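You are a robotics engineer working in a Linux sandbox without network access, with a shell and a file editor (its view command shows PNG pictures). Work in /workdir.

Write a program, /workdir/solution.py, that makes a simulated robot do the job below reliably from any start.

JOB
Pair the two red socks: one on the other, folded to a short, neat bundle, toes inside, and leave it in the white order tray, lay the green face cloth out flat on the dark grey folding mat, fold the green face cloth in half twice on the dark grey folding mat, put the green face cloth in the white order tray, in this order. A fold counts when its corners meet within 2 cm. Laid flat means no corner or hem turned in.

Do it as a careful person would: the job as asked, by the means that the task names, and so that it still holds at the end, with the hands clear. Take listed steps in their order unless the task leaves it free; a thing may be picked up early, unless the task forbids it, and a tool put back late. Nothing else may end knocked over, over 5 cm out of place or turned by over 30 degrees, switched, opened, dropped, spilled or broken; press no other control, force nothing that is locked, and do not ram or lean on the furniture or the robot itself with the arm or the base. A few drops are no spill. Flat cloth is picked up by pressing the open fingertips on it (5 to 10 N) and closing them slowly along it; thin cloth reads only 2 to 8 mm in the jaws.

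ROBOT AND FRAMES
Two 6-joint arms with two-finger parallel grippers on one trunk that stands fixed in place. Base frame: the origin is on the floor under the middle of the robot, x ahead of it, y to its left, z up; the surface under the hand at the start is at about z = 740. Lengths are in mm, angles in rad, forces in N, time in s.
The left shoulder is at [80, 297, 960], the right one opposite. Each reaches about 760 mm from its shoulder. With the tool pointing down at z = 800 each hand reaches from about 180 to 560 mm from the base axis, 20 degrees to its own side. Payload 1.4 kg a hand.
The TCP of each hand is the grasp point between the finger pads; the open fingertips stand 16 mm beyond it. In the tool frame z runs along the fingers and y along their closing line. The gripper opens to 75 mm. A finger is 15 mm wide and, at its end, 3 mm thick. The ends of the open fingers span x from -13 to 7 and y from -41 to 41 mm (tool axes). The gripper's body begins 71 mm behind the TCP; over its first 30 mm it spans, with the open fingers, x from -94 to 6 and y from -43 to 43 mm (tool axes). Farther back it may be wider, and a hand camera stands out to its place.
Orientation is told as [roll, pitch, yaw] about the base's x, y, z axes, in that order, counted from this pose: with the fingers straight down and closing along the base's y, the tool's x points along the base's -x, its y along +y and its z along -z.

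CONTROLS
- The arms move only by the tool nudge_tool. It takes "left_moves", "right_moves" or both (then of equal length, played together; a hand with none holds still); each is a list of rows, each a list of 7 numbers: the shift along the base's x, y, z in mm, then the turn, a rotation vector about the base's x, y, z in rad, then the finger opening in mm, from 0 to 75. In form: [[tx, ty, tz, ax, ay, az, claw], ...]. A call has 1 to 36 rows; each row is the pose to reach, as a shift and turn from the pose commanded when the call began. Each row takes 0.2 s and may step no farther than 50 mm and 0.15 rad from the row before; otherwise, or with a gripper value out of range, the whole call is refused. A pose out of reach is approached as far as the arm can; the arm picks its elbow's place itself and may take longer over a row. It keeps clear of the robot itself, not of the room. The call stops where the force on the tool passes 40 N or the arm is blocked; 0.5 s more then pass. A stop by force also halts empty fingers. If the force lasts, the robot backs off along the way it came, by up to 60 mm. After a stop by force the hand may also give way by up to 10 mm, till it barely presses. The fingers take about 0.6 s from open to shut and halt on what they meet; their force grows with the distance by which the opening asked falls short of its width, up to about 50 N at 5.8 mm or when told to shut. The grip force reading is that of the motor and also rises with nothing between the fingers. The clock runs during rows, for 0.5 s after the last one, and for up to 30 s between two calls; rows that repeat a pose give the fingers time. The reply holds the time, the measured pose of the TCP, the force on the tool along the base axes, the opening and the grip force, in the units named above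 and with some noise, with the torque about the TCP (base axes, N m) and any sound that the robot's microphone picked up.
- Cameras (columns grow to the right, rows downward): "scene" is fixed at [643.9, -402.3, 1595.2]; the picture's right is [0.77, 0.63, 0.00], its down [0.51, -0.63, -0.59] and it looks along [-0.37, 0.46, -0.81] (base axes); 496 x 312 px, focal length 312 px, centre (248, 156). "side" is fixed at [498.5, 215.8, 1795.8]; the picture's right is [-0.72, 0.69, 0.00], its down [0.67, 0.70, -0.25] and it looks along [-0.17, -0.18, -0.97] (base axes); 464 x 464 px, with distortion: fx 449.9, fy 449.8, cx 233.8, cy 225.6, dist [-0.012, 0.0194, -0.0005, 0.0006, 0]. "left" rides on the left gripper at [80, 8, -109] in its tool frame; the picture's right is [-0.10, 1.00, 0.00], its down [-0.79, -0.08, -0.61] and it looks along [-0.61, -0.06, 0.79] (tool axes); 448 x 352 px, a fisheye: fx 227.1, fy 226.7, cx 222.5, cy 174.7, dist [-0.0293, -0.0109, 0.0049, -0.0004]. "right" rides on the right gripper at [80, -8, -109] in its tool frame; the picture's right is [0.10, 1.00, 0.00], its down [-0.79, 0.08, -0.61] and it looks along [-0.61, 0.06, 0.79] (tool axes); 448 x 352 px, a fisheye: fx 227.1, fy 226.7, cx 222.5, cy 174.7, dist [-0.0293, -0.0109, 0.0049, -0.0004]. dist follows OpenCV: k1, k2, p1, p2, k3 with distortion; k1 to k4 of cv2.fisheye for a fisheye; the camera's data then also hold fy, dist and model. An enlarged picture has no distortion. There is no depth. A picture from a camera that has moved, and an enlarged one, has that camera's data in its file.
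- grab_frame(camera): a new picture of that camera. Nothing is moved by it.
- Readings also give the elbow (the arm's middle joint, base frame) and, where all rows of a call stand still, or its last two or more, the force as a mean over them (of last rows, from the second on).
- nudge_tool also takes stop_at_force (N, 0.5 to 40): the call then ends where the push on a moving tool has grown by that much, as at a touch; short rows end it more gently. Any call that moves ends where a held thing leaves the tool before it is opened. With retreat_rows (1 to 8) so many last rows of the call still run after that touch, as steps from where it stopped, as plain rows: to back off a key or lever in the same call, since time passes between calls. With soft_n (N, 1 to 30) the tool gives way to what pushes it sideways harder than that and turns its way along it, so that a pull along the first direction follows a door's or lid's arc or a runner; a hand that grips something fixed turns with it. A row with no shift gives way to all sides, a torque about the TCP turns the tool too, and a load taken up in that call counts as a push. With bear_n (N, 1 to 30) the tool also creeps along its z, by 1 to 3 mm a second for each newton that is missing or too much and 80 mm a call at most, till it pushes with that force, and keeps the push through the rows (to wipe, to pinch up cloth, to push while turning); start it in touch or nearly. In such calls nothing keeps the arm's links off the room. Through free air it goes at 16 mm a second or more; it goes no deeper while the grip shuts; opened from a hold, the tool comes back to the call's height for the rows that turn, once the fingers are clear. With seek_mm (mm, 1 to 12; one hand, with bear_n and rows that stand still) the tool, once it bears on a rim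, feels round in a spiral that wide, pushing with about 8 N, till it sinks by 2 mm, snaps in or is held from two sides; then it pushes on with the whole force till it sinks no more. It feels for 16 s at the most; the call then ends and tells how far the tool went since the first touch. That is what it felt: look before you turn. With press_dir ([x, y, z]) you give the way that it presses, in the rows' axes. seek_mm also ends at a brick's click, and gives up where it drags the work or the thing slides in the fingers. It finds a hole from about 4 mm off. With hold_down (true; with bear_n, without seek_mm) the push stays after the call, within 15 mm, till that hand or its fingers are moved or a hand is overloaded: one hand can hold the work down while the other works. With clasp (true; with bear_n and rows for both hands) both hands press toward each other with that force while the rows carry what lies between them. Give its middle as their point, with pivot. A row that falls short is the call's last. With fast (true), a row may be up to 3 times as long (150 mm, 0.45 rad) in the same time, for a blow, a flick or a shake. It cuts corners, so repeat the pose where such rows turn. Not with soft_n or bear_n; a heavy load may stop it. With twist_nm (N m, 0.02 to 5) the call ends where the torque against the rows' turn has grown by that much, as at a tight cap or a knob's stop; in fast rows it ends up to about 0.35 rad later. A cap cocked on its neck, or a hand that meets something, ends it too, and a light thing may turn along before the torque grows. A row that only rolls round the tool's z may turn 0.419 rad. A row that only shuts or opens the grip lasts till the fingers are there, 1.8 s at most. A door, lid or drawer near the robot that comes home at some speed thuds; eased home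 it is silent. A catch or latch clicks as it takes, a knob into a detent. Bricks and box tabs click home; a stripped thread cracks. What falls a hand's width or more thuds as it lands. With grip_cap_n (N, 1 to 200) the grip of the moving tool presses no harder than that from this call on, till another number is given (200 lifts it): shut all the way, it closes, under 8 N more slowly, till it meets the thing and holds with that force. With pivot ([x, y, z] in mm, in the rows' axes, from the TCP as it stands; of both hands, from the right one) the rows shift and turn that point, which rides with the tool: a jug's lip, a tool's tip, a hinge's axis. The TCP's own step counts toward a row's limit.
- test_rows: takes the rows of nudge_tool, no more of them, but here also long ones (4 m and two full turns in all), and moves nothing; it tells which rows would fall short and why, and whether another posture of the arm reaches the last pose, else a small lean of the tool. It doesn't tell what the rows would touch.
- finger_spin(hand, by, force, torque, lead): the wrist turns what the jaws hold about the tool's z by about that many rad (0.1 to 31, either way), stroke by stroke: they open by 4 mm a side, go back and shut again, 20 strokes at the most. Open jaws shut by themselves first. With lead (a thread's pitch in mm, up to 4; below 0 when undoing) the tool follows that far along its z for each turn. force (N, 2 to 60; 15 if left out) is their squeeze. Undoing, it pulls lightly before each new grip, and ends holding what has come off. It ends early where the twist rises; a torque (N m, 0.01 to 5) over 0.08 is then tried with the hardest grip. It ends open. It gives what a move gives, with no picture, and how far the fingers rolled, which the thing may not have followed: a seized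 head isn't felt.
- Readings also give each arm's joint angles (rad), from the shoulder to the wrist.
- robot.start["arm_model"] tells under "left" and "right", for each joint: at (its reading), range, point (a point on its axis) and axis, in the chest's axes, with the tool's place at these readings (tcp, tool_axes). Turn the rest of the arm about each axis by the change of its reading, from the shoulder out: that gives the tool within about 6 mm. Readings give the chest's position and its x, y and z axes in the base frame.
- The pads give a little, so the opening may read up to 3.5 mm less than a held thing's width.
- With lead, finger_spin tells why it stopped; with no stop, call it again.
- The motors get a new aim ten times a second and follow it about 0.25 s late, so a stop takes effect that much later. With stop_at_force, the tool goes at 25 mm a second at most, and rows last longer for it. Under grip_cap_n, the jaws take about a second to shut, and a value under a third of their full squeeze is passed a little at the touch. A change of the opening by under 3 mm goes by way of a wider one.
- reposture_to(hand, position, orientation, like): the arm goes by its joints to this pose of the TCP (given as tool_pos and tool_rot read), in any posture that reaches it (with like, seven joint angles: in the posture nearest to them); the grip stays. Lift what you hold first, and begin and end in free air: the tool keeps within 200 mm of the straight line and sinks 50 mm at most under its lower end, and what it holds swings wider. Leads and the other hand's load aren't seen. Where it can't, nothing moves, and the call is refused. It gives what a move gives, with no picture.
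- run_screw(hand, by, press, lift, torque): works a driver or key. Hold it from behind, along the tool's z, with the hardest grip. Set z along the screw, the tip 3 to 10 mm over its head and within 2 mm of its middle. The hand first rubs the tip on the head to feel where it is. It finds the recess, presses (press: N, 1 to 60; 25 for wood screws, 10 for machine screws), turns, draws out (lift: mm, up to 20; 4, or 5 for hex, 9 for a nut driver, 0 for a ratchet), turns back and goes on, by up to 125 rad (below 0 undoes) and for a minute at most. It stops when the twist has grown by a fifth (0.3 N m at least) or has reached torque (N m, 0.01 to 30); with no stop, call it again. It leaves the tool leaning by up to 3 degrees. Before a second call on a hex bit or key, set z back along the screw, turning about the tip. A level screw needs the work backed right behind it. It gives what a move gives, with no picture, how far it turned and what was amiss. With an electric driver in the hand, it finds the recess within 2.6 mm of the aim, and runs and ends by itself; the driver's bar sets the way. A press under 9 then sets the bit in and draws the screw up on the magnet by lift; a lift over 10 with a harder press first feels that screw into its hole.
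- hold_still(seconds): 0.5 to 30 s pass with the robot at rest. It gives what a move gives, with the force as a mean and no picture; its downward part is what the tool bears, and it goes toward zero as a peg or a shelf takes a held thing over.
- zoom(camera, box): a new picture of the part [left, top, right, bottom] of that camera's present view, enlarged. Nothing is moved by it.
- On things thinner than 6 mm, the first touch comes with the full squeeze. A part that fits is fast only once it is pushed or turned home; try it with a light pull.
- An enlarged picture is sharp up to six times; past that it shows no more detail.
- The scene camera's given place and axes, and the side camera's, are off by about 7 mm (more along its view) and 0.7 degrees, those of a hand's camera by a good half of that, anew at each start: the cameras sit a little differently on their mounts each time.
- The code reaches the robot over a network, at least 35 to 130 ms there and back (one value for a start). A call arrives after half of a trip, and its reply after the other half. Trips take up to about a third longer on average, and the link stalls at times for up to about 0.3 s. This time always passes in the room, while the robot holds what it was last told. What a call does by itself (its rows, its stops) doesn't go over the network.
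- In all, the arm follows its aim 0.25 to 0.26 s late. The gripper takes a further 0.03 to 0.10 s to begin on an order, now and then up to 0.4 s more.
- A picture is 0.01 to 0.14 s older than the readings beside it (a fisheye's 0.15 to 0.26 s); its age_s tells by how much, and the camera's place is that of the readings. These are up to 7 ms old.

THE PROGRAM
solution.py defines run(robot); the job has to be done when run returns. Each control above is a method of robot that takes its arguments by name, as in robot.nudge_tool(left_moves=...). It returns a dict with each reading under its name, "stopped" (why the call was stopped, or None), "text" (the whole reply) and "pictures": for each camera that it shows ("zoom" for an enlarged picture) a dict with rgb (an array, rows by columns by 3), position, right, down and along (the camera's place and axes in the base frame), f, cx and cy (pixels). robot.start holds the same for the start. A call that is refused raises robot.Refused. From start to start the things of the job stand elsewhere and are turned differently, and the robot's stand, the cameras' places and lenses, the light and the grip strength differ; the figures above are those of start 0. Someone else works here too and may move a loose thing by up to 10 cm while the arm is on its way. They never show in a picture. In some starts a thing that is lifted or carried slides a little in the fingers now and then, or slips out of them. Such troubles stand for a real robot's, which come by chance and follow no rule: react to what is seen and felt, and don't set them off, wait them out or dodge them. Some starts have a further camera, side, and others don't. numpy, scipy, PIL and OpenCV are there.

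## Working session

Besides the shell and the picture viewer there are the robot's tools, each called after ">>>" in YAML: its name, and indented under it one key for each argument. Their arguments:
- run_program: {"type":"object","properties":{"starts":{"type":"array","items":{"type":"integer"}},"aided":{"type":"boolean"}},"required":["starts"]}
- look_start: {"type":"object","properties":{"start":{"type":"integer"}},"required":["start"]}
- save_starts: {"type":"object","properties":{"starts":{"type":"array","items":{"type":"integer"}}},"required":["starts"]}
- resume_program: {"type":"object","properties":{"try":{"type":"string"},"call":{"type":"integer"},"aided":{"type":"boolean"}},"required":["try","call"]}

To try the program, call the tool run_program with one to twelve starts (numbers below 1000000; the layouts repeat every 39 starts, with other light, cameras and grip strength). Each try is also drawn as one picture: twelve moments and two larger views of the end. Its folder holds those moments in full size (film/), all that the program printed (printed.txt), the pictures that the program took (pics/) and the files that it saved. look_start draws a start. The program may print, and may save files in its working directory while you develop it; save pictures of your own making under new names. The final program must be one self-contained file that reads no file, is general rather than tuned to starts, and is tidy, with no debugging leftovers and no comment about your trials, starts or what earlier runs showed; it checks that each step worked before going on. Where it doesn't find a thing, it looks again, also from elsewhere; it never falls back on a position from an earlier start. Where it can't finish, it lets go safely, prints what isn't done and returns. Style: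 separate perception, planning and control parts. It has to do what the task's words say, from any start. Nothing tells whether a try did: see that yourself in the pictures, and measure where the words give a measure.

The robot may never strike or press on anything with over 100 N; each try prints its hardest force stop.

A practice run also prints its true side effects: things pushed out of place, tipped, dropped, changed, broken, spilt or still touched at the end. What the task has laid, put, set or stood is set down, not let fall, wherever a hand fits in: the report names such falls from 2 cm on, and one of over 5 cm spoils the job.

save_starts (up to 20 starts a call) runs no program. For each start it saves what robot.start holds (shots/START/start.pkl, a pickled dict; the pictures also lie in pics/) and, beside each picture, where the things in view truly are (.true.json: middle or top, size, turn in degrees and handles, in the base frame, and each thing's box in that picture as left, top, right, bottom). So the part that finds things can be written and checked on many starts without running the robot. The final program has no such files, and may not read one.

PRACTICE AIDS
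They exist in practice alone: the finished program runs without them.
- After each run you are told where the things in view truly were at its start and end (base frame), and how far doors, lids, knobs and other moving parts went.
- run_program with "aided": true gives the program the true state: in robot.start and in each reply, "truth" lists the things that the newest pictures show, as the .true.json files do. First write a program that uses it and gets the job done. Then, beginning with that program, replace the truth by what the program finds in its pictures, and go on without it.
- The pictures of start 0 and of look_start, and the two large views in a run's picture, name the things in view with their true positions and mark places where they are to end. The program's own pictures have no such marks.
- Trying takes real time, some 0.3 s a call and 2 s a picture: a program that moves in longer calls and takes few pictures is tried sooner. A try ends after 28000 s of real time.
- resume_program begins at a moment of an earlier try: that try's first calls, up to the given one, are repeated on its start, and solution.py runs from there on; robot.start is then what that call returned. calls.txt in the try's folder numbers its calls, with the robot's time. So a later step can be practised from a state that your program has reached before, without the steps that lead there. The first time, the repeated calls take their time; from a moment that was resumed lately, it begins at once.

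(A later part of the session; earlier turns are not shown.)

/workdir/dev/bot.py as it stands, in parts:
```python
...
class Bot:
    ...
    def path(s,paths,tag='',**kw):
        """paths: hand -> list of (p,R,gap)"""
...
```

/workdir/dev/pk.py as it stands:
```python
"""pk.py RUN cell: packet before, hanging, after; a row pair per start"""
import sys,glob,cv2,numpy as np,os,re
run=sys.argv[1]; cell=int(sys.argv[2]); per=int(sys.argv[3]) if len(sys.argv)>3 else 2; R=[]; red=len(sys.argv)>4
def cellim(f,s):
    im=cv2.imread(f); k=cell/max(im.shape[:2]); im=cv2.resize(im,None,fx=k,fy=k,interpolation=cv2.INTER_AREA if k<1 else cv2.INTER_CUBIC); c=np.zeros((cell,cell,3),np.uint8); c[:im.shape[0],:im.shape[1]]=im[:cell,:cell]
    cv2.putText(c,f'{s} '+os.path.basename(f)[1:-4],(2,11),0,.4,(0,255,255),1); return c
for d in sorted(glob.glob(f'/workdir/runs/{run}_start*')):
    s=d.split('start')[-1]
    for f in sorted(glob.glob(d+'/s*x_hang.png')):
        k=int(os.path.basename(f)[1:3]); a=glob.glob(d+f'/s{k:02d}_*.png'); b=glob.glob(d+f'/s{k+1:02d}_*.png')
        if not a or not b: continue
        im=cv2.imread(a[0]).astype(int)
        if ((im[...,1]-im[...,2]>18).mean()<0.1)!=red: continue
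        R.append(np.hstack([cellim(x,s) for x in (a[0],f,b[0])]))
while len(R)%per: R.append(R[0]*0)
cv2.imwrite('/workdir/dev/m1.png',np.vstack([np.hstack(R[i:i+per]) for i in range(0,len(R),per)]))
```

>>> run_program:
  starts: [195,196,197,199,200,207,215,217,219,224,227,231]

```text
start 195: the program ran to its end; ended at 584 s after 375 calls; force stops 0; side effects: none; picture: runs/035_start195/film.png
truly, at the start (base frame, mm): white order tray top [390.0, 399.0, 745.0], turned 97.0 degrees; red sock middle [287.0, 130.0, 746.0]; red sock middle [437.0, 110.0, 746.0]; green face cloth middle [373.0, -163.0, 760.0]; dark grey folding mat top [350.0, 130.0, 742.0], turned 90.0 degrees; white order tray middle [390.0, 399.0, 761.0], turned -83.0 degrees; brown folding box lid flap middle [330.0, -357.0, 741.0], turned to 0.0 degrees (shut 90.0, open 0.0)
truly, at the end (base frame, mm): white order tray top [390.0, 399.0, 745.0], turned 97.0 degrees; red sock middle [470.0, 413.0, 759.0]; red sock middle [475.0, 417.0, 759.0]; green face cloth middle [334.0, 379.0, 764.0]; dark grey folding mat top [350.0, 130.0, 742.0], turned 90.0 degrees; brown folding box left lid wing middle [228.0, -447.0, 741.0], turned to 0.0 degrees (shut 90.0, open 0.0); brown folding box left back ear middle [217.0, -549.0, 741.0], turned to 0.0 degrees (shut 90.0, open 0.0); brown folding box lid middle [330.0, -450.0, 741.0], turned to 0.0 degrees (shut 90.0, open 0.0); brown folding box back wall middle [330.0, -548.0, 741.0], turned to -0.0 degrees (shut 90.0, open 0.0); white order tray middle [390.0, 399.0, 761.0], turned -83.0 degrees; brown folding box lid flap middle [330.0, -357.0, 741.0], turned to 0.0 degrees (shut 90.0, open 0.0); brown folding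 box left side middle [217.0, -652.0, 741.0], turned to -0.0 degrees (shut 90.0, open 0.0); brown folding box middle [330.0, -652.0, 741.0], turned 0.0 degrees; brown folding box right lid wing middle [432.0, -447.0, 741.0], turned to 0.0 degrees (shut 90.0, open 0.0); brown folding box right back ear middle [443.0, -549.0, 741.0], turned to 0.0 degrees (shut 90.0, open 0.0); brown folding box right side middle [443.0, -652.0, 741.0], turned to -0.0 degrees (shut 90.0, open 0.0)
truly, parts that move: brown folding box lid flap turns from 90 (shut) to 0 (open) degrees: 0 at the start, 0 to 0 on the way, 0 at the end; brown folding box left back ear turns from 90 (shut) to 0 (open) degrees: 0 at the start, 0 to 0 on the way, 0 at the end; brown folding box left lid wing turns from 90 (shut) to 0 (open) degrees: 0 at the start, 0 to 0 on the way, 0 at the end; brown folding box back wall turns from 90 (shut) to 0 (open) degrees: -0 at the start, -0 to -0 on the way, -0 at the end; brown folding box lid turns from 90 (shut) to 0 (open) degrees: 0 at the start, 0 to 0 on the way, 0 at the end; brown folding box left side turns from 90 (shut) to 0 (open) degrees: -0 at the start, -0 to -0 on the way, -0 at the end; brown folding box right lid wing turns from 90 (shut) to 0 (open) degrees: 0 at the start, 0 to 0 on the way, 0 at the end; brown folding box right back ear turns from 90 (shut) to 0 (open) degrees: 0 at the start, 0 to 0 on the way, 0 at the end
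584s stack toe cuff stow OK drag lay_out lay_out f1 f2 spread spread spread lay_out f1 f2 stow FAIL(gave up)

start 196: the program ran to its end; ended at 364 s after 227 calls; force stops 0; side effects: none; picture: runs/035_start196/film.png
truly, at the start (base frame, mm): white order tray top [500.0, 215.0, 744.0], turned 90.0 degrees; red sock middle [437.0, -70.0, 746.0]; red sock middle [587.0, -90.0, 746.0]; green face cloth middle [549.0, -364.0, 757.0]; dark grey folding mat top [500.0, -70.0, 742.0], turned 90.0 degrees; white order tray middle [500.0, 215.0, 760.0], turned -90.0 degrees; brown folding box lid flap middle [480.0, -557.0, 741.0], turned to 0.0 degrees (shut 90.0, open 0.0)
truly, at the end (base frame, mm): white order tray top [500.0, 215.0, 744.0], turned 90.0 degrees; red sock middle [599.0, 247.0, 759.0]; red sock middle [596.0, 248.0, 758.0]; green face cloth middle [438.0, 215.0, 763.0]; dark grey folding mat top [500.0, -70.0, 742.0], turned 90.0 degrees; brown folding box left lid wing middle [378.0, -647.0, 741.0], turned to 0.0 degrees (shut 90.0, open 0.0); brown folding box lid flap middle [480.0, -557.0, 741.0], turned to 0.0 degrees (shut 90.0, open 0.0); brown folding box lid middle [480.0, -650.0, 741.0], turned to 0.0 degrees (shut 90.0, open 0.0); brown folding box left back ear middle [367.0, -749.0, 741.0], turned to 0.0 degrees (shut 90.0, open 0.0); blue t-shirt middle [554.0, 620.0, 742.0]; brown folding box back wall middle [480.0, -748.0, 741.0], turned to -0.0 degrees (shut 90.0, open 0.0); brown folding box right lid wing middle [582.0, -647.0, 741.0], turned to 0.0 degrees (shut 90.0, open 0.0); brown folding box left side middle [367.0, -852.0, 741.0], turned to -0.0 degrees (shut 90.0, open 0.0); white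 order tray middle [500.0, 215.0, 760.0], turned -90.0 degrees
truly, parts that move: brown folding box lid flap turns from 90 (shut) to 0 (open) degrees: 0 at the start, 0 to 0 on the way, 0 at the end; brown folding box left lid wing turns from 90 (shut) to 0 (open) degrees: 0 at the start, 0 to 0 on the way, 0 at the end; brown folding box lid turns from 90 (shut) to 0 (open) degrees: 0 at the start, 0 to 0 on the way, 0 at the end; brown folding box left back ear turns from 90 (shut) to 0 (open) degrees: 0 at the start, 0 to 0 on the way, 0 at the end; brown folding box back wall turns from 90 (shut) to 0 (open) degrees: -0 at the start, -0 to -0 on the way, -0 at the end; brown folding box right lid wing turns from 90 (shut) to 0 (open) degrees: 0 at the start, 0 to 0 on the way, 0 at the end; brown folding box left side turns from 90 (shut) to 0 (open) degrees: -0 at the start, -0 to -0 on the way, -0 at the end; brown folding box right back ear turns from 90 (shut) to 0 (open) degrees: 0 at the start, 0 to 0 on the way, 0 at the end
364s stack toe cuff stow OK drag lay_out f1 f2 stow OK

start 197: the program ran to its end; ended at 501 s after 327 calls; force stops 1, the hardest at 40 N; side effects: none; picture: runs/035_start197/film.png
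truly, at the start (base frame, mm): white order tray top [450.0, 265.0, 744.0], turned 90.0 degrees; red sock middle [387.0, -20.0, 746.0]; red sock middle [537.0, -40.0, 746.0]; green face cloth middle [414.0, -303.0, 760.0]; dark grey folding mat top [450.0, -20.0, 742.0], turned 90.0 degrees; white order tray middle [450.0, 265.0, 760.0], turned -90.0 degrees; brown folding box lid flap middle [430.0, -507.0, 741.0], turned to 0.0 degrees (shut 90.0, open 0.0); brown folding box left lid wing middle [328.0, -597.0, 741.0], turned to 0.0 degrees (shut 90.0, open 0.0); brown folding box lid middle [430.0, -600.0, 741.0], turned to 0.0 degrees (shut 90.0, open 0.0); brown folding box right lid wing middle [532.0, -597.0, 741.0], turned to 0.0 degrees (shut 90.0, open 0.0)
truly, at the end (base frame, mm): white order tray top [450.0, 265.0, 744.0], turned 90.0 degrees; red sock middle [534.0, 270.0, 757.0]; red sock middle [529.0, 268.0, 756.0]; green face cloth middle [392.0, 278.0, 763.0]; dark grey folding mat top [450.0, -20.0, 742.0], turned 90.0 degrees; brown folding box left lid wing middle [328.0, -597.0, 741.0], turned to 0.0 degrees (shut 90.0, open 0.0); brown folding box lid flap middle [430.0, -507.0, 741.0], turned to 0.0 degrees (shut 90.0, open 0.0); brown folding box lid middle [430.0, -600.0, 741.0], turned to 0.0 degrees (shut 90.0, open 0.0); brown folding box left back ear middle [317.0, -699.0, 741.0], turned to 0.0 degrees (shut 90.0, open 0.0); brown folding box back wall middle [430.0, -698.0, 741.0], turned to -0.0 degrees (shut 90.0, open 0.0); brown folding box right lid wing middle [532.0, -597.0, 741.0], turned to 0.0 degrees (shut 90.0, open 0.0); blue t-shirt middle [504.0, 670.0, 742.0]; white order tray middle [450.0, 265.0, 760.0],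 turned -90.0 degrees; brown folding box left side middle [317.0, -802.0, 741.0], turned to -0.0 degrees (shut 90.0, open 0.0); brown folding box right back ear middle [543.0, -699.0, 741.0], turned to 0.0 degrees (shut 90.0, open 0.0); brown folding box middle [430.0, -802.0, 741.0], turned 0.0 degrees
truly, parts that move: brown folding box lid flap turns from 90 (shut) to 0 (open) degrees: 0 at the start, 0 to 0 on the way, 0 at the end; brown folding box left lid wing turns from 90 (shut) to 0 (open) degrees: 0 at the start, 0 to 0 on the way, 0 at the end; brown folding box lid turns from 90 (shut) to 0 (open) degrees: 0 at the start, 0 to 0 on the way, 0 at the end; brown folding box right lid wing turns from 90 (shut) to 0 (open) degrees: 0 at the start, 0 to 0 on the way, 0 at the end; brown folding box left back ear turns from 90 (shut) to 0 (open) degrees: 0 at the start, 0 to 0 on the way, 0 at the end; brown folding box back wall turns from 90 (shut) to 0 (open) degrees: -0 at the start, -0 to -0 on the way, -0 at the end; brown folding box left side turns from 90 (shut) to 0 (open) degrees: -0 at the start, -0 to -0 on the way, -0 at the end; brown folding box right back ear turns from 90 (shut) to 0 (open) degrees: 0 at the start, 0 to 0 on the way, 0 at the end
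501s stack toe cuff stow OK drag !not in the drag lay_out !right hand out of reach, lay_out lay_out !not in the lay_out f1 !stopped in row 2 (left h f1 f2 stow OK

start 199: the program ran to its end; ended at 373 s after 250 calls; force stops 0; side effects: none; picture: runs/035_start199/film.png
truly, at the start (base frame, mm): white order tray top [654.0, 323.0, 745.0], turned 85.0 degrees; red sock middle [337.0, 80.0, 746.0]; red sock middle [487.0, 60.0, 746.0]; green face cloth middle [345.0, -206.0, 758.0]; dark grey folding mat top [400.0, 80.0, 742.0], turned 90.0 degrees; brown folding box lid flap middle [380.0, -407.0, 741.0], turned to 0.0 degrees (shut 90.0, open 0.0); white order tray middle [654.0, 323.0, 761.0], turned -95.0 degrees; brown folding box left lid wing middle [278.0, -497.0, 741.0], turned to 0.0 degrees (shut 90.0, open 0.0); brown folding box lid middle [380.0, -500.0, 741.0], turned to 0.0 degrees (shut 90.0, open 0.0)
truly, at the end (base frame, mm): white order tray top [654.0, 323.0, 745.0], turned 85.0 degrees; red sock middle [710.0, 314.0, 760.0]; red sock middle [710.0, 313.0, 760.0]; green face cloth middle [593.0, 327.0, 759.0]; dark grey folding mat top [400.0, 80.0, 742.0], turned 90.0 degrees; brown folding box left lid wing middle [278.0, -497.0, 741.0], turned to 0.0 degrees (shut 90.0, open 0.0); brown folding box left back ear middle [267.0, -599.0, 741.0], turned to 0.0 degrees (shut 90.0, open 0.0); brown folding box lid middle [380.0, -500.0, 741.0], turned to 0.0 degrees (shut 90.0, open 0.0); brown folding box lid flap middle [380.0, -407.0, 741.0], turned to 0.0 degrees (shut 90.0, open 0.0); brown folding box back wall middle [380.0, -598.0, 741.0], turned to -0.0 degrees (shut 90.0, open 0.0); brown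 folding box left side middle [267.0, -702.0, 741.0], turned to -0.0 degrees (shut 90.0, open 0.0); brown folding box right lid wing middle [482.0, -497.0, 741.0], turned to 0.0 degrees (shut 90.0, open 0.0); brown folding box middle [380.0, -702.0, 741.0], turned 0.0 degrees; brown folding box right back ear middle [493.0, -599.0, 741.0], turned to 0.0 degrees (shut 90.0, open 0.0); brown folding box left front ear middle [267.0, -804.0, 741.0], turned to -0.0 degrees (shut 90.0, open 0.0); brown folding box right side middle [493.0, -702.0, 741.0], turned to -0.0 degrees (shut 90.0, open 0.0)
truly, parts that move: brown folding box lid flap turns from 90 (shut) to 0 (open) degrees: 0 at the start, 0 to 0 on the way, 0 at the end; brown folding box left lid wing turns from 90 (shut) to 0 (open) degrees: 0 at the start, 0 to 0 on the way, 0 at the end; brown folding box lid turns from 90 (shut) to 0 (open) degrees: 0 at the start, 0 to 0 on the way, 0 at the end; brown folding box left back ear turns from 90 (shut) to 0 (open) degrees: 0 at the start, 0 to 0 on the way, 0 at the end; brown folding box back wall turns from 90 (shut) to 0 (open) degrees: -0 at the start, -0 to -0 on the way, -0 at the end; brown folding box left side turns from 90 (shut) to 0 (open) degrees: -0 at the start, -0 to -0 on the way, -0 at the end; brown folding box right lid wing turns from 90 (shut) to 0 (open) degrees: 0 at the start, 0 to 0 on the way, 0 at the end; brown folding box right back ear turns from 90 (shut) to 0 (open) degrees: 0 at the start, 0 to 0 on the way, 0 at the end
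373s stack toe cuff stow OK drag lay_out lay_out f1 f2 stow OK

start 200: the program ran to its end; ended at 606 s after 385 calls; force stops 0; side effects: none; picture: runs/035_start200/film.png
truly, at the start (base frame, mm): white order tray top [564.0, 317.0, 744.0], turned -87.0 degrees; red sock middle [437.0, 30.0, 746.0]; red sock middle [587.0, 10.0, 746.0]; green face cloth middle [471.0, -257.0, 759.0]; dark grey folding mat top [500.0, 30.0, 742.0], turned 90.0 degrees; white order tray middle [564.0, 317.0, 760.0], turned 93.0 degrees
truly, at the end (base frame, mm): white order tray top [564.0, 317.0, 744.0], turned -87.0 degrees; red sock middle [667.0, 339.0, 758.0]; red sock middle [666.0, 342.0, 757.0]; green face cloth middle [495.0, 319.0, 757.0]; dark grey folding mat top [500.0, 30.0, 742.0], turned 90.0 degrees; brown folding box left lid wing middle [378.0, -547.0, 741.0], turned to 0.0 degrees (shut 90.0, open 0.0); brown folding box left back ear middle [367.0, -649.0, 741.0], turned to 0.0 degrees (shut 90.0, open 0.0); brown folding box lid flap middle [480.0, -457.0, 741.0], turned to 0.0 degrees (shut 90.0, open 0.0); brown folding box lid middle [480.0, -550.0, 741.0], turned to 0.0 degrees (shut 90.0, open 0.0); brown folding box back wall middle [480.0, -648.0, 741.0], turned to -0.0 degrees (shut 90.0, open 0.0); brown folding box left side middle [367.0, -752.0, 741.0], turned to -0.0 degrees (shut 90.0, open 0.0); brown folding box right lid wing middle [582.0, -547.0, 741.0], turned to 0.0 degrees (shut 90.0, open 0.0); brown folding box middle [480.0, -752.0, 741.0], turned 0.0 degrees; white order tray middle [564.0, 317.0, 760.0], turned 93.0 degrees; blue t-shirt middle [554.0, 720.0, 742.0]; brown folding box right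 back ear middle [593.0, -649.0, 741.0], turned to 0.0 degrees (shut 90.0, open 0.0)
truly, parts that move: brown folding box left lid wing turns from 90 (shut) to 0 (open) degrees: 0 at the start, 0 to 0 on the way, 0 at the end; brown folding box left back ear turns from 90 (shut) to 0 (open) degrees: 0 at the start, 0 to 0 on the way, 0 at the end; brown folding box lid flap turns from 90 (shut) to 0 (open) degrees: 0 at the start, 0 to 0 on the way, 0 at the end; brown folding box lid turns from 90 (shut) to 0 (open) degrees: 0 at the start, 0 to 0 on the way, 0 at the end; brown folding box back wall turns from 90 (shut) to 0 (open) degrees: -0 at the start, -0 to -0 on the way, -0 at the end; brown folding box left side turns from 90 (shut) to 0 (open) degrees: -0 at the start, -0 to -0 on the way, -0 at the end; brown folding box right lid wing turns from 90 (shut) to 0 (open) degrees: 0 at the start, 0 to 0 on the way, 0 at the end; brown folding box right back ear turns from 90 (shut) to 0 (open) degrees: 0 at the start, 0 to 0 on the way, 0 at the end
606s stack toe cuff stow OK drag lay_out !left hand out of reach,  lay_out !left hand out of reach,  spread lay_out lay_out lay_out lay_out f1 f2 stow OK

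start 207: the program ran to its end; ended at 458 s after 295 calls; force stops 0; side effects: none; picture: runs/035_start207/film.png
truly, at the start (base frame, mm): white order tray top [500.0, 415.0, 744.0], turned 90.0 degrees; red sock middle [437.0, 130.0, 746.0]; red sock middle [587.0, 110.0, 746.0]; green face cloth middle [494.0, -138.0, 759.0]; dark grey folding mat top [500.0, 130.0, 742.0], turned 90.0 degrees; white order tray middle [500.0, 415.0, 760.0], turned -90.0 degrees; brown folding box lid flap middle [480.0, -357.0, 741.0], turned to 0.0 degrees (shut 90.0, open 0.0)
truly, at the end (base frame, mm): white order tray top [500.0, 415.0, 744.0], turned 90.0 degrees; red sock middle [591.0, 422.0, 758.0]; red sock middle [591.0, 419.0, 757.0]; green face cloth middle [443.0, 412.0, 762.0]; dark grey folding mat top [500.0, 130.0, 742.0], turned 90.0 degrees; brown folding box left back ear middle [367.0, -549.0, 741.0], turned to 0.0 degrees (shut 90.0, open 0.0); brown folding box left lid wing middle [378.0, -447.0, 741.0], turned to 0.0 degrees (shut 90.0, open 0.0); brown folding box left side middle [367.0, -652.0, 741.0], turned to -0.0 degrees (shut 90.0, open 0.0); brown folding box lid middle [480.0, -450.0, 741.0], turned to 0.0 degrees (shut 90.0, open 0.0); brown folding box back wall middle [480.0, -548.0, 741.0], turned to -0.0 degrees (shut 90.0, open 0.0); white order tray middle [500.0, 415.0, 760.0], turned -90.0 degrees; brown folding box lid flap middle [480.0, -357.0, 741.0], turned to 0.0 degrees (shut 90.0, open 0.0); brown folding box middle [480.0, -652.0, 741.0], turned 0.0 degrees; brown folding box left front ear middle [367.0, -754.0, 741.0], turned to -0.0 degrees (shut 90.0, open 0.0); brown folding box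 right lid wing middle [582.0, -447.0, 741.0], turned to 0.0 degrees (shut 90.0, open 0.0); brown folding box right back ear middle [593.0, -549.0, 741.0], turned to 0.0 degrees (shut 90.0, open 0.0)
truly, parts that move: brown folding box lid flap turns from 90 (shut) to 0 (open) degrees: 0 at the start, 0 to 0 on the way, 0 at the end; brown folding box left back ear turns from 90 (shut) to 0 (open) degrees: 0 at the start, 0 to 0 on the way, 0 at the end; brown folding box left lid wing turns from 90 (shut) to 0 (open) degrees: 0 at the start, 0 to 0 on the way, 0 at the end; brown folding box left side turns from 90 (shut) to 0 (open) degrees: -0 at the start, -0 to -0 on the way, -0 at the end; brown folding box lid turns from 90 (shut) to 0 (open) degrees: 0 at the start, 0 to 0 on the way, 0 at the end; brown folding box back wall turns from 90 (shut) to 0 (open) degrees: -0 at the start, -0 to -0 on the way, -0 at the end; brown folding box left front ear turns from 90 (shut) to 0 (open) degrees: -0 at the start, -0 to -0 on the way, -0 at the end; brown folding box right lid wing turns from 90 (shut) to 0 (open) degrees: 0 at the start, 0 to 0 on the way, 0 at the end
458s stack toe cuff stow OK drag lay_out !not in the lay_out lay_out lay_out f1 f2 stow OK

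start 215: the program ran to its end; ended at 342 s after 232 calls; force stops 0; side effects: none; picture: runs/035_start215/film.png
truly, at the start (base frame, mm): white order tray top [402.0, 217.0, 744.0], turned 88.0 degrees; red sock middle [287.0, -70.0, 746.0]; red sock middle [437.0, -90.0, 746.0]; green face cloth middle [319.0, -345.0, 757.0]; dark grey folding mat top [350.0, -70.0, 742.0], turned 90.0 degrees; white order tray middle [402.0, 217.0, 760.0], turned -92.0 degrees; brown folding box lid flap middle [330.0, -557.0, 741.0], turned to 0.0 degrees (shut 90.0, open 0.0)
truly, at the end (base frame, mm): white order tray top [402.0, 217.0, 744.0], turned 88.0 degrees; red sock middle [470.0, 213.0, 756.0]; red sock middle [471.0, 214.0, 758.0]; green face cloth middle [350.0, 225.0, 758.0]; dark grey folding mat top [350.0, -70.0, 742.0], turned 90.0 degrees; brown folding box lid flap middle [330.0, -557.0, 741.0], turned to 0.0 degrees (shut 90.0, open 0.0); brown folding box left lid wing middle [228.0, -647.0, 741.0], turned to 0.0 degrees (shut 90.0, open 0.0); brown folding box lid middle [330.0, -650.0, 741.0], turned to 0.0 degrees (shut 90.0, open 0.0); blue t-shirt middle [404.0, 620.0, 742.0]; brown folding box right lid wing middle [432.0, -647.0, 741.0], turned to 0.0 degrees (shut 90.0, open 0.0); brown folding box left back ear middle [217.0, -749.0, 741.0], turned to 0.0 degrees (shut 90.0, open 0.0); brown folding box back wall middle [330.0, -748.0, 741.0], turned to -0.0 degrees (shut 90.0, open 0.0); white order tray middle [402.0, 217.0, 760.0], turned -92.0 degrees; brown folding box right back ear middle [443.0, -749.0, 741.0], turned to 0.0 degrees (shut 90.0, open 0.0); brown folding box left side middle [217.0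, -852.0, 741.0], turned to -0.0 degrees (shut 90.0, open 0.0); brown folding box middle [330.0, -852.0, 741.0], turned 0.0 degrees
truly, parts that move: brown folding box lid flap turns from 90 (shut) to 0 (open) degrees: 0 at the start, 0 to 0 on the way, 0 at the end; brown folding box left lid wing turns from 90 (shut) to 0 (open) degrees: 0 at the start, 0 to 0 on the way, 0 at the end; brown folding box lid turns from 90 (shut) to 0 (open) degrees: 0 at the start, 0 to 0 on the way, 0 at the end; brown folding box right lid wing turns from 90 (shut) to 0 (open) degrees: 0 at the start, 0 to 0 on the way, 0 at the end; brown folding box left back ear turns from 90 (shut) to 0 (open) degrees: 0 at the start, 0 to 0 on the way, 0 at the end; brown folding box back wall turns from 90 (shut) to 0 (open) degrees: -0 at the start, -0 to -0 on the way, -0 at the end; brown folding box right back ear turns from 90 (shut) to 0 (open) degrees: 0 at the start, 0 to 0 on the way, 0 at the end; brown folding box left side turns from 90 (shut) to 0 (open) degrees: -0 at the start, -0 to -0 on the way, -0 at the end
342s stack toe cuff stow OK drag lay_out f1 f2 stow OK

start 217: the program ran to its end; ended at 621 s after 409 calls; force stops 0; side effects: none; picture: runs/035_start217/film.png
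truly, at the start (base frame, mm): white order tray top [526.0, 402.0, 745.0], turned 92.0 degrees; red sock middle [437.0, 130.0, 746.0]; red sock middle [587.0, 110.0, 746.0]; green face cloth middle [480.0, -156.0, 760.0]; dark grey folding mat top [500.0, 130.0, 742.0], turned 90.0 degrees; white order tray middle [526.0, 402.0, 761.0], turned -88.0 degrees; brown folding box lid flap middle [480.0, -357.0, 741.0], turned to 0.0 degrees (shut 90.0, open 0.0); brown folding box left lid wing middle [378.0, -447.0, 741.0], turned to 0.0 degrees (shut 90.0, open 0.0); brown folding box lid middle [480.0, -450.0, 741.0], turned to 0.0 degrees (shut 90.0, open 0.0)
truly, at the end (base frame, mm): white order tray top [526.0, 402.0, 745.0], turned 92.0 degrees; red sock middle [628.0, 419.0, 759.0]; red sock middle [626.0, 420.0, 758.0]; green face cloth middle [439.0, 116.0, 745.0]; dark grey folding mat top [500.0, 130.0, 742.0], turned 90.0 degrees; brown folding box left back ear middle [367.0, -549.0, 741.0], turned to 0.0 degrees (shut 90.0, open 0.0); brown folding box left lid wing middle [378.0, -447.0, 741.0], turned to 0.0 degrees (shut 90.0, open 0.0); brown folding box left side middle [367.0, -652.0, 741.0], turned to -0.0 degrees (shut 90.0, open 0.0); brown folding box lid middle [480.0, -450.0, 741.0], turned to 0.0 degrees (shut 90.0, open 0.0); brown folding box back wall middle [480.0, -548.0, 741.0], turned to -0.0 degrees (shut 90.0, open 0.0); brown folding box lid flap middle [480.0, -357.0, 741.0], turned to 0.0 degrees (shut 90.0, open 0.0); brown folding box middle [480.0, -652.0, 741.0], turned 0.0 degrees; white order tray middle [526.0, 402.0, 761.0], turned -88.0 degrees; brown folding box left front ear middle [367.0, -754.0, 741.0],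 turned to -0.0 degrees (shut 90.0, open 0.0); brown folding box right lid wing middle [582.0, -447.0, 741.0], turned to 0.0 degrees (shut 90.0, open 0.0); brown folding box right back ear middle [593.0, -549.0, 741.0], turned to 0.0 degrees (shut 90.0, open 0.0)
truly, parts that move: brown folding box lid flap turns from 90 (shut) to 0 (open) degrees: 0 at the start, 0 to 0 on the way, 0 at the end; brown folding box left lid wing turns from 90 (shut) to 0 (open) degrees: 0 at the start, 0 to 0 on the way, 0 at the end; brown folding box lid turns from 90 (shut) to 0 (open) degrees: 0 at the start, 0 to 0 on the way, 0 at the end; brown folding box left back ear turns from 90 (shut) to 0 (open) degrees: 0 at the start, 0 to 0 on the way, 0 at the end; brown folding box left side turns from 90 (shut) to 0 (open) degrees: -0 at the start, -0 to -0 on the way, -0 at the end; brown folding box back wall turns from 90 (shut) to 0 (open) degrees: -0 at the start, -0 to -0 on the way, -0 at the end; brown folding box left front ear turns from 90 (shut) to 0 (open) degrees: -0 at the start, -0 to -0 on the way, -0 at the end; brown folding box right lid wing turns from 90 (shut) to 0 (open) degrees: 0 at the start, 0 to 0 on the way, 0 at the end
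621s stack toe cuff stow OK drag lay_out lay_out lay_out lay_out lay_out lay_out lay_out lay_out lay_out lay_out lay_out FAIL(gave up)

start 219: the program ran to its end; ended at 388 s after 251 calls; force stops 0; side effects: none; picture: runs/035_start219/film.png
truly, at the start (base frame, mm): white order tray top [414.0, 241.0, 745.0], turned 86.0 degrees; red sock middle [337.0, -20.0, 746.0]; red sock middle [487.0, -40.0, 746.0]; green face cloth middle [440.0, -298.0, 758.0]; dark grey folding mat top [400.0, -20.0, 742.0], turned 90.0 degrees; white order tray middle [414.0, 241.0, 761.0], turned -94.0 degrees
truly, at the end (base frame, mm): white order tray top [414.0, 241.0, 745.0], turned 86.0 degrees; red sock middle [478.0, 227.0, 758.0]; red sock middle [486.0, 238.0, 758.0]; green face cloth middle [354.0, 251.0, 763.0]; dark grey folding mat top [400.0, -20.0, 742.0], turned 90.0 degrees; brown folding box left lid wing middle [278.0, -597.0, 741.0], turned to 0.0 degrees (shut 90.0, open 0.0); brown folding box lid flap middle [380.0, -507.0, 741.0], turned to 0.0 degrees (shut 90.0, open 0.0); brown folding box lid middle [380.0, -600.0, 741.0], turned to 0.0 degrees (shut 90.0, open 0.0); brown folding box left back ear middle [267.0, -699.0, 741.0], turned to 0.0 degrees (shut 90.0, open 0.0); brown folding box back wall middle [380.0, -698.0, 741.0], turned to -0.0 degrees (shut 90.0, open 0.0); blue t-shirt middle [454.0, 670.0, 742.0]; brown folding box right lid wing middle [482.0, -597.0, 741.0], turned to 0.0 degrees (shut 90.0, open 0.0); white order tray middle [414.0, 241.0, 761.0], turned -94.0 degrees; brown folding box left side middle [267.0, -802.0, 741.0], turned to -0.0 degrees (shut 90.0, open 0.0); brown folding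 box right back ear middle [493.0, -699.0, 741.0], turned to 0.0 degrees (shut 90.0, open 0.0); brown folding box middle [380.0, -802.0, 741.0], turned 0.0 degrees
truly, parts that move: brown folding box left lid wing turns from 90 (shut) to 0 (open) degrees: 0 at the start, 0 to 0 on the way, 0 at the end; brown folding box lid flap turns from 90 (shut) to 0 (open) degrees: 0 at the start, 0 to 0 on the way, 0 at the end; brown folding box lid turns from 90 (shut) to 0 (open) degrees: 0 at the start, 0 to 0 on the way, 0 at the end; brown folding box left back ear turns from 90 (shut) to 0 (open) degrees: 0 at the start, 0 to 0 on the way, 0 at the end; brown folding box back wall turns from 90 (shut) to 0 (open) degrees: -0 at the start, -0 to -0 on the way, -0 at the end; brown folding box right lid wing turns from 90 (shut) to 0 (open) degrees: 0 at the start, 0 to 0 on the way, 0 at the end; brown folding box left side turns from 90 (shut) to 0 (open) degrees: -0 at the start, -0 to -0 on the way, -0 at the end; brown folding box right back ear turns from 90 (shut) to 0 (open) degrees: 0 at the start, 0 to 0 on the way, 0 at the end
388s stack toe cuff stow OK drag lay_out lay_out f1 f2 stow OK

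start 224: the program ran to its end; ended at 629 s after 408 calls; force stops 0; side effects: none; picture: runs/035_start224/film.png
truly, at the start (base frame, mm): white order tray top [500.0, 215.0, 744.0], turned 90.0 degrees; red sock middle [437.0, -70.0, 746.0]; red sock middle [587.0, -90.0, 746.0]; green face cloth middle [489.0, -350.0, 759.0]; dark grey folding mat top [500.0, -70.0, 742.0], turned 90.0 degrees; white order tray middle [500.0, 215.0, 760.0], turned -90.0 degrees; brown folding box lid flap middle [480.0, -557.0, 741.0], turned to 0.0 degrees (shut 90.0, open 0.0)
truly, at the end (base frame, mm): white order tray top [500.0, 215.0, 744.0], turned 90.0 degrees; red sock middle [599.0, 234.0, 757.0]; red sock middle [605.0, 241.0, 758.0]; green face cloth middle [441.0, -66.0, 745.0]; dark grey folding mat top [500.0, -70.0, 742.0], turned 90.0 degrees; brown folding box left lid wing middle [378.0, -647.0, 741.0], turned to 0.0 degrees (shut 90.0, open 0.0); brown folding box lid flap middle [480.0, -557.0, 741.0], turned to 0.0 degrees (shut 90.0, open 0.0); brown folding box lid middle [480.0, -650.0, 741.0], turned to 0.0 degrees (shut 90.0, open 0.0); brown folding box left back ear middle [367.0, -749.0, 741.0], turned to 0.0 degrees (shut 90.0, open 0.0); blue t-shirt middle [554.0, 620.0, 742.0]; brown folding box back wall middle [480.0, -748.0, 741.0], turned to -0.0 degrees (shut 90.0, open 0.0); brown folding box right lid wing middle [582.0, -647.0, 741.0], turned to 0.0 degrees (shut 90.0, open 0.0); white order tray middle [500.0, 215.0, 760.0], turned -90.0 degrees; brown folding box left side middle [367.0, -852.0, 741.0], turned to -0.0 degrees (shut 90.0, open 0.0)
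truly, parts that move: brown folding box lid flap turns from 90 (shut) to 0 (open) degrees: 0 at the start, 0 to 0 on the way, 0 at the end; brown folding box left lid wing turns from 90 (shut) to 0 (open) degrees: 0 at the start, 0 to 0 on the way, 0 at the end; brown folding box lid turns from 90 (shut) to 0 (open) degrees: 0 at the start, 0 to 0 on the way, 0 at the end; brown folding box left back ear turns from 90 (shut) to 0 (open) degrees: 0 at the start, 0 to 0 on the way, 0 at the end; brown folding box back wall turns from 90 (shut) to 0 (open) degrees: -0 at the start, -0 to -0 on the way, -0 at the end; brown folding box right lid wing turns from 90 (shut) to 0 (open) degrees: 0 at the start, 0 to 0 on the way, 0 at the end; brown folding box left side turns from 90 (shut) to 0 (open) degrees: -0 at the start, -0 to -0 on the way, -0 at the end
629s stack toe cuff stow OK drag lay_out lay_out f1 !stopped in row 3 (left h lay_out lay_out f1 !stopped in row 3 (left h lay_out lay_out lay_out lay_out lay_out FAIL(gave up)

start 227: the program ran to its end; ended at 359 s after 232 calls; force stops 0; side effects: none; picture: runs/035_start227/film.png
truly, at the start (base frame, mm): white order tray top [405.0, 348.0, 745.0], turned 92.0 degrees; red sock middle [287.0, 80.0, 746.0]; red sock middle [437.0, 60.0, 746.0]; green face cloth middle [308.0, -210.0, 758.0]; dark grey folding mat top [350.0, 80.0, 742.0], turned 90.0 degrees; white order tray middle [405.0, 348.0, 761.0], turned -88.0 degrees; brown folding box lid flap middle [330.0, -407.0, 741.0], turned to 0.0 degrees (shut 90.0, open 0.0)
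truly, at the end (base frame, mm): white order tray top [405.0, 348.0, 745.0], turned 92.0 degrees; red sock middle [495.0, 360.0, 760.0]; red sock middle [494.0, 359.0, 761.0]; green face cloth middle [339.0, 351.0, 758.0]; dark grey folding mat top [350.0, 80.0, 742.0], turned 90.0 degrees; brown folding box left lid wing middle [228.0, -497.0, 741.0], turned to 0.0 degrees (shut 90.0, open 0.0); brown folding box lid middle [330.0, -500.0, 741.0], turned to 0.0 degrees (shut 90.0, open 0.0); brown folding box left back ear middle [217.0, -599.0, 741.0], turned to 0.0 degrees (shut 90.0, open 0.0); brown folding box lid flap middle [330.0, -407.0, 741.0], turned to 0.0 degrees (shut 90.0, open 0.0); brown folding box back wall middle [330.0, -598.0, 741.0], turned to -0.0 degrees (shut 90.0, open 0.0); brown folding box right lid wing middle [432.0, -497.0, 741.0], turned to 0.0 degrees (shut 90.0, open 0.0); white order tray middle [405.0, 348.0, 761.0], turned -88.0 degrees; brown folding box right back ear middle [443.0, -599.0, 741.0], turned to 0.0 degrees (shut 90.0, open 0.0); brown folding box left side middle [217.0, -702.0, 741.0], turned to -0.0 degrees (shut 90.0, open 0.0); brown folding box middle [330.0, -702.0, 741.0], turned 0.0 degrees; brown folding box right side middle [443.0, -702.0, 741.0], turned to -0.0 degrees (shut 90.0, open 0.0)
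truly, parts that move: brown folding box lid flap turns from 90 (shut) to 0 (open) degrees: 0 at the start, 0 to 0 on the way, 0 at the end; brown folding box left lid wing turns from 90 (shut) to 0 (open) degrees: 0 at the start, 0 to 0 on the way, 0 at the end; brown folding box lid turns from 90 (shut) to 0 (open) degrees: 0 at the start, 0 to 0 on the way, 0 at the end; brown folding box left back ear turns from 90 (shut) to 0 (open) degrees: 0 at the start, 0 to 0 on the way, 0 at the end; brown folding box back wall turns from 90 (shut) to 0 (open) degrees: -0 at the start, -0 to -0 on the way, -0 at the end; brown folding box right lid wing turns from 90 (shut) to 0 (open) degrees: 0 at the start, 0 to 0 on the way, 0 at the end; brown folding box left side turns from 90 (shut) to 0 (open) degrees: -0 at the start, -0 to -0 on the way, -0 at the end; brown folding box right back ear turns from 90 (shut) to 0 (open) degrees: 0 at the start, 0 to 0 on the way, 0 at the end
358s stack toe cuff stow OK drag lay_out f1 f2 stow OK

start 231: the program ran to its end; ended at 607 s after 367 calls; force stops 0; side effects: none; picture: runs/035_start231/film.png
truly, at the start (base frame, mm): white order tray top [500.0, 215.0, 744.0], turned 90.0 degrees; red sock middle [437.0, -70.0, 746.0]; red sock middle [587.0, -90.0, 746.0]; green face cloth middle [524.0, -359.0, 760.0]; dark grey folding mat top [500.0, -70.0, 742.0], turned 90.0 degrees; white order tray middle [500.0, 215.0, 760.0], turned -90.0 degrees; brown folding box lid flap middle [480.0, -557.0, 741.0], turned to 0.0 degrees (shut 90.0, open 0.0)
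truly, at the end (base frame, mm): white order tray top [500.0, 215.0, 744.0], turned 90.0 degrees; red sock middle [568.0, 219.0, 758.0]; red sock middle [564.0, 212.0, 759.0]; green face cloth middle [373.0, -133.0, 746.0]; dark grey folding mat top [500.0, -70.0, 742.0], turned 90.0 degrees; brown folding box left lid wing middle [378.0, -647.0, 741.0], turned to 0.0 degrees (shut 90.0, open 0.0); brown folding box lid flap middle [480.0, -557.0, 741.0], turned to 0.0 degrees (shut 90.0, open 0.0); brown folding box lid middle [480.0, -650.0, 741.0], turned to 0.0 degrees (shut 90.0, open 0.0); brown folding box left back ear middle [367.0, -749.0, 741.0], turned to 0.0 degrees (shut 90.0, open 0.0); blue t-shirt middle [554.0, 620.0, 742.0]; brown folding box back wall middle [480.0, -748.0, 741.0], turned to -0.0 degrees (shut 90.0, open 0.0); brown folding box right lid wing middle [582.0, -647.0, 741.0], turned to 0.0 degrees (shut 90.0, open 0.0); brown folding box left side middle [367.0, -852.0, 741.0], turned to -0.0 degrees (shut 90.0, open 0.0); white order tray middle [500.0, 215.0, 760.0], turned -90.0 degrees
truly, parts that move: brown folding box lid flap turns from 90 (shut) to 0 (open) degrees: 0 at the start, 0 to 0 on the way, 0 at the end; brown folding box left lid wing turns from 90 (shut) to 0 (open) degrees: 0 at the start, 0 to 0 on the way, 0 at the end; brown folding box lid turns from 90 (shut) to 0 (open) degrees: 0 at the start, 0 to 0 on the way, 0 at the end; brown folding box left back ear turns from 90 (shut) to 0 (open) degrees: 0 at the start, 0 to 0 on the way, 0 at the end; brown folding box back wall turns from 90 (shut) to 0 (open) degrees: -0 at the start, -0 to -0 on the way, -0 at the end; brown folding box right lid wing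 turns from 90 (shut) to 0 (open) degrees: 0 at the start, 0 to 0 on the way, 0 at the end; brown folding box left side turns from 90 (shut) to 0 (open) degrees: -0 at the start, -0 to -0 on the way, -0 at the end
607s stack toe cuff stow OK drag lay_out f1 f2 stow spread spread spread spread spread lay_out lay_out FAIL(gave up)
```

```bash
cd /workdir; python dev/pk.py 035 260 2; cat > dev/ins.py <<'E'
"""ins.py RUN: inspect views, on the mat and in the tray"""
import sys,glob,cv2,numpy as np,os
R=[]
for d in sorted(glob.glob(f'/workdir/runs/{sys.argv[1]}_start*')):
    for f in sorted(glob.glob(d+'/i*.png')):
        im=cv2.imread(f); im=(255*np.clip(im/np.percentile(im[...,1][im[...,1].astype(int)-im[...,2]>12],90)*.75,0,1)).astype(np.uint8) if (im[...,1].astype(int)-im[...,2]>12).any() else im
        cv2.putText(im,d.split('start')[-1]+' '+os.path.basename(f)[1:-4],(200,12),0,.45,(0,255,255),1)
        if 'mat' in f or not R or R[-1][1] is not None: R.append([im,None] if 'mat' in f else [im*0,im])
        else: R[-1][1]=im
R=[np.hstack([a,a*0 if b is None else b]) for a,b in R]; k=int(sys.argv[2]) if len(sys.argv)>2 else 0
cv2.imwrite('/workdir/dev/m2.png',np.vstack(R[k:k+11]))
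E
python dev/ins.py 035
```

```text
(no output)
```

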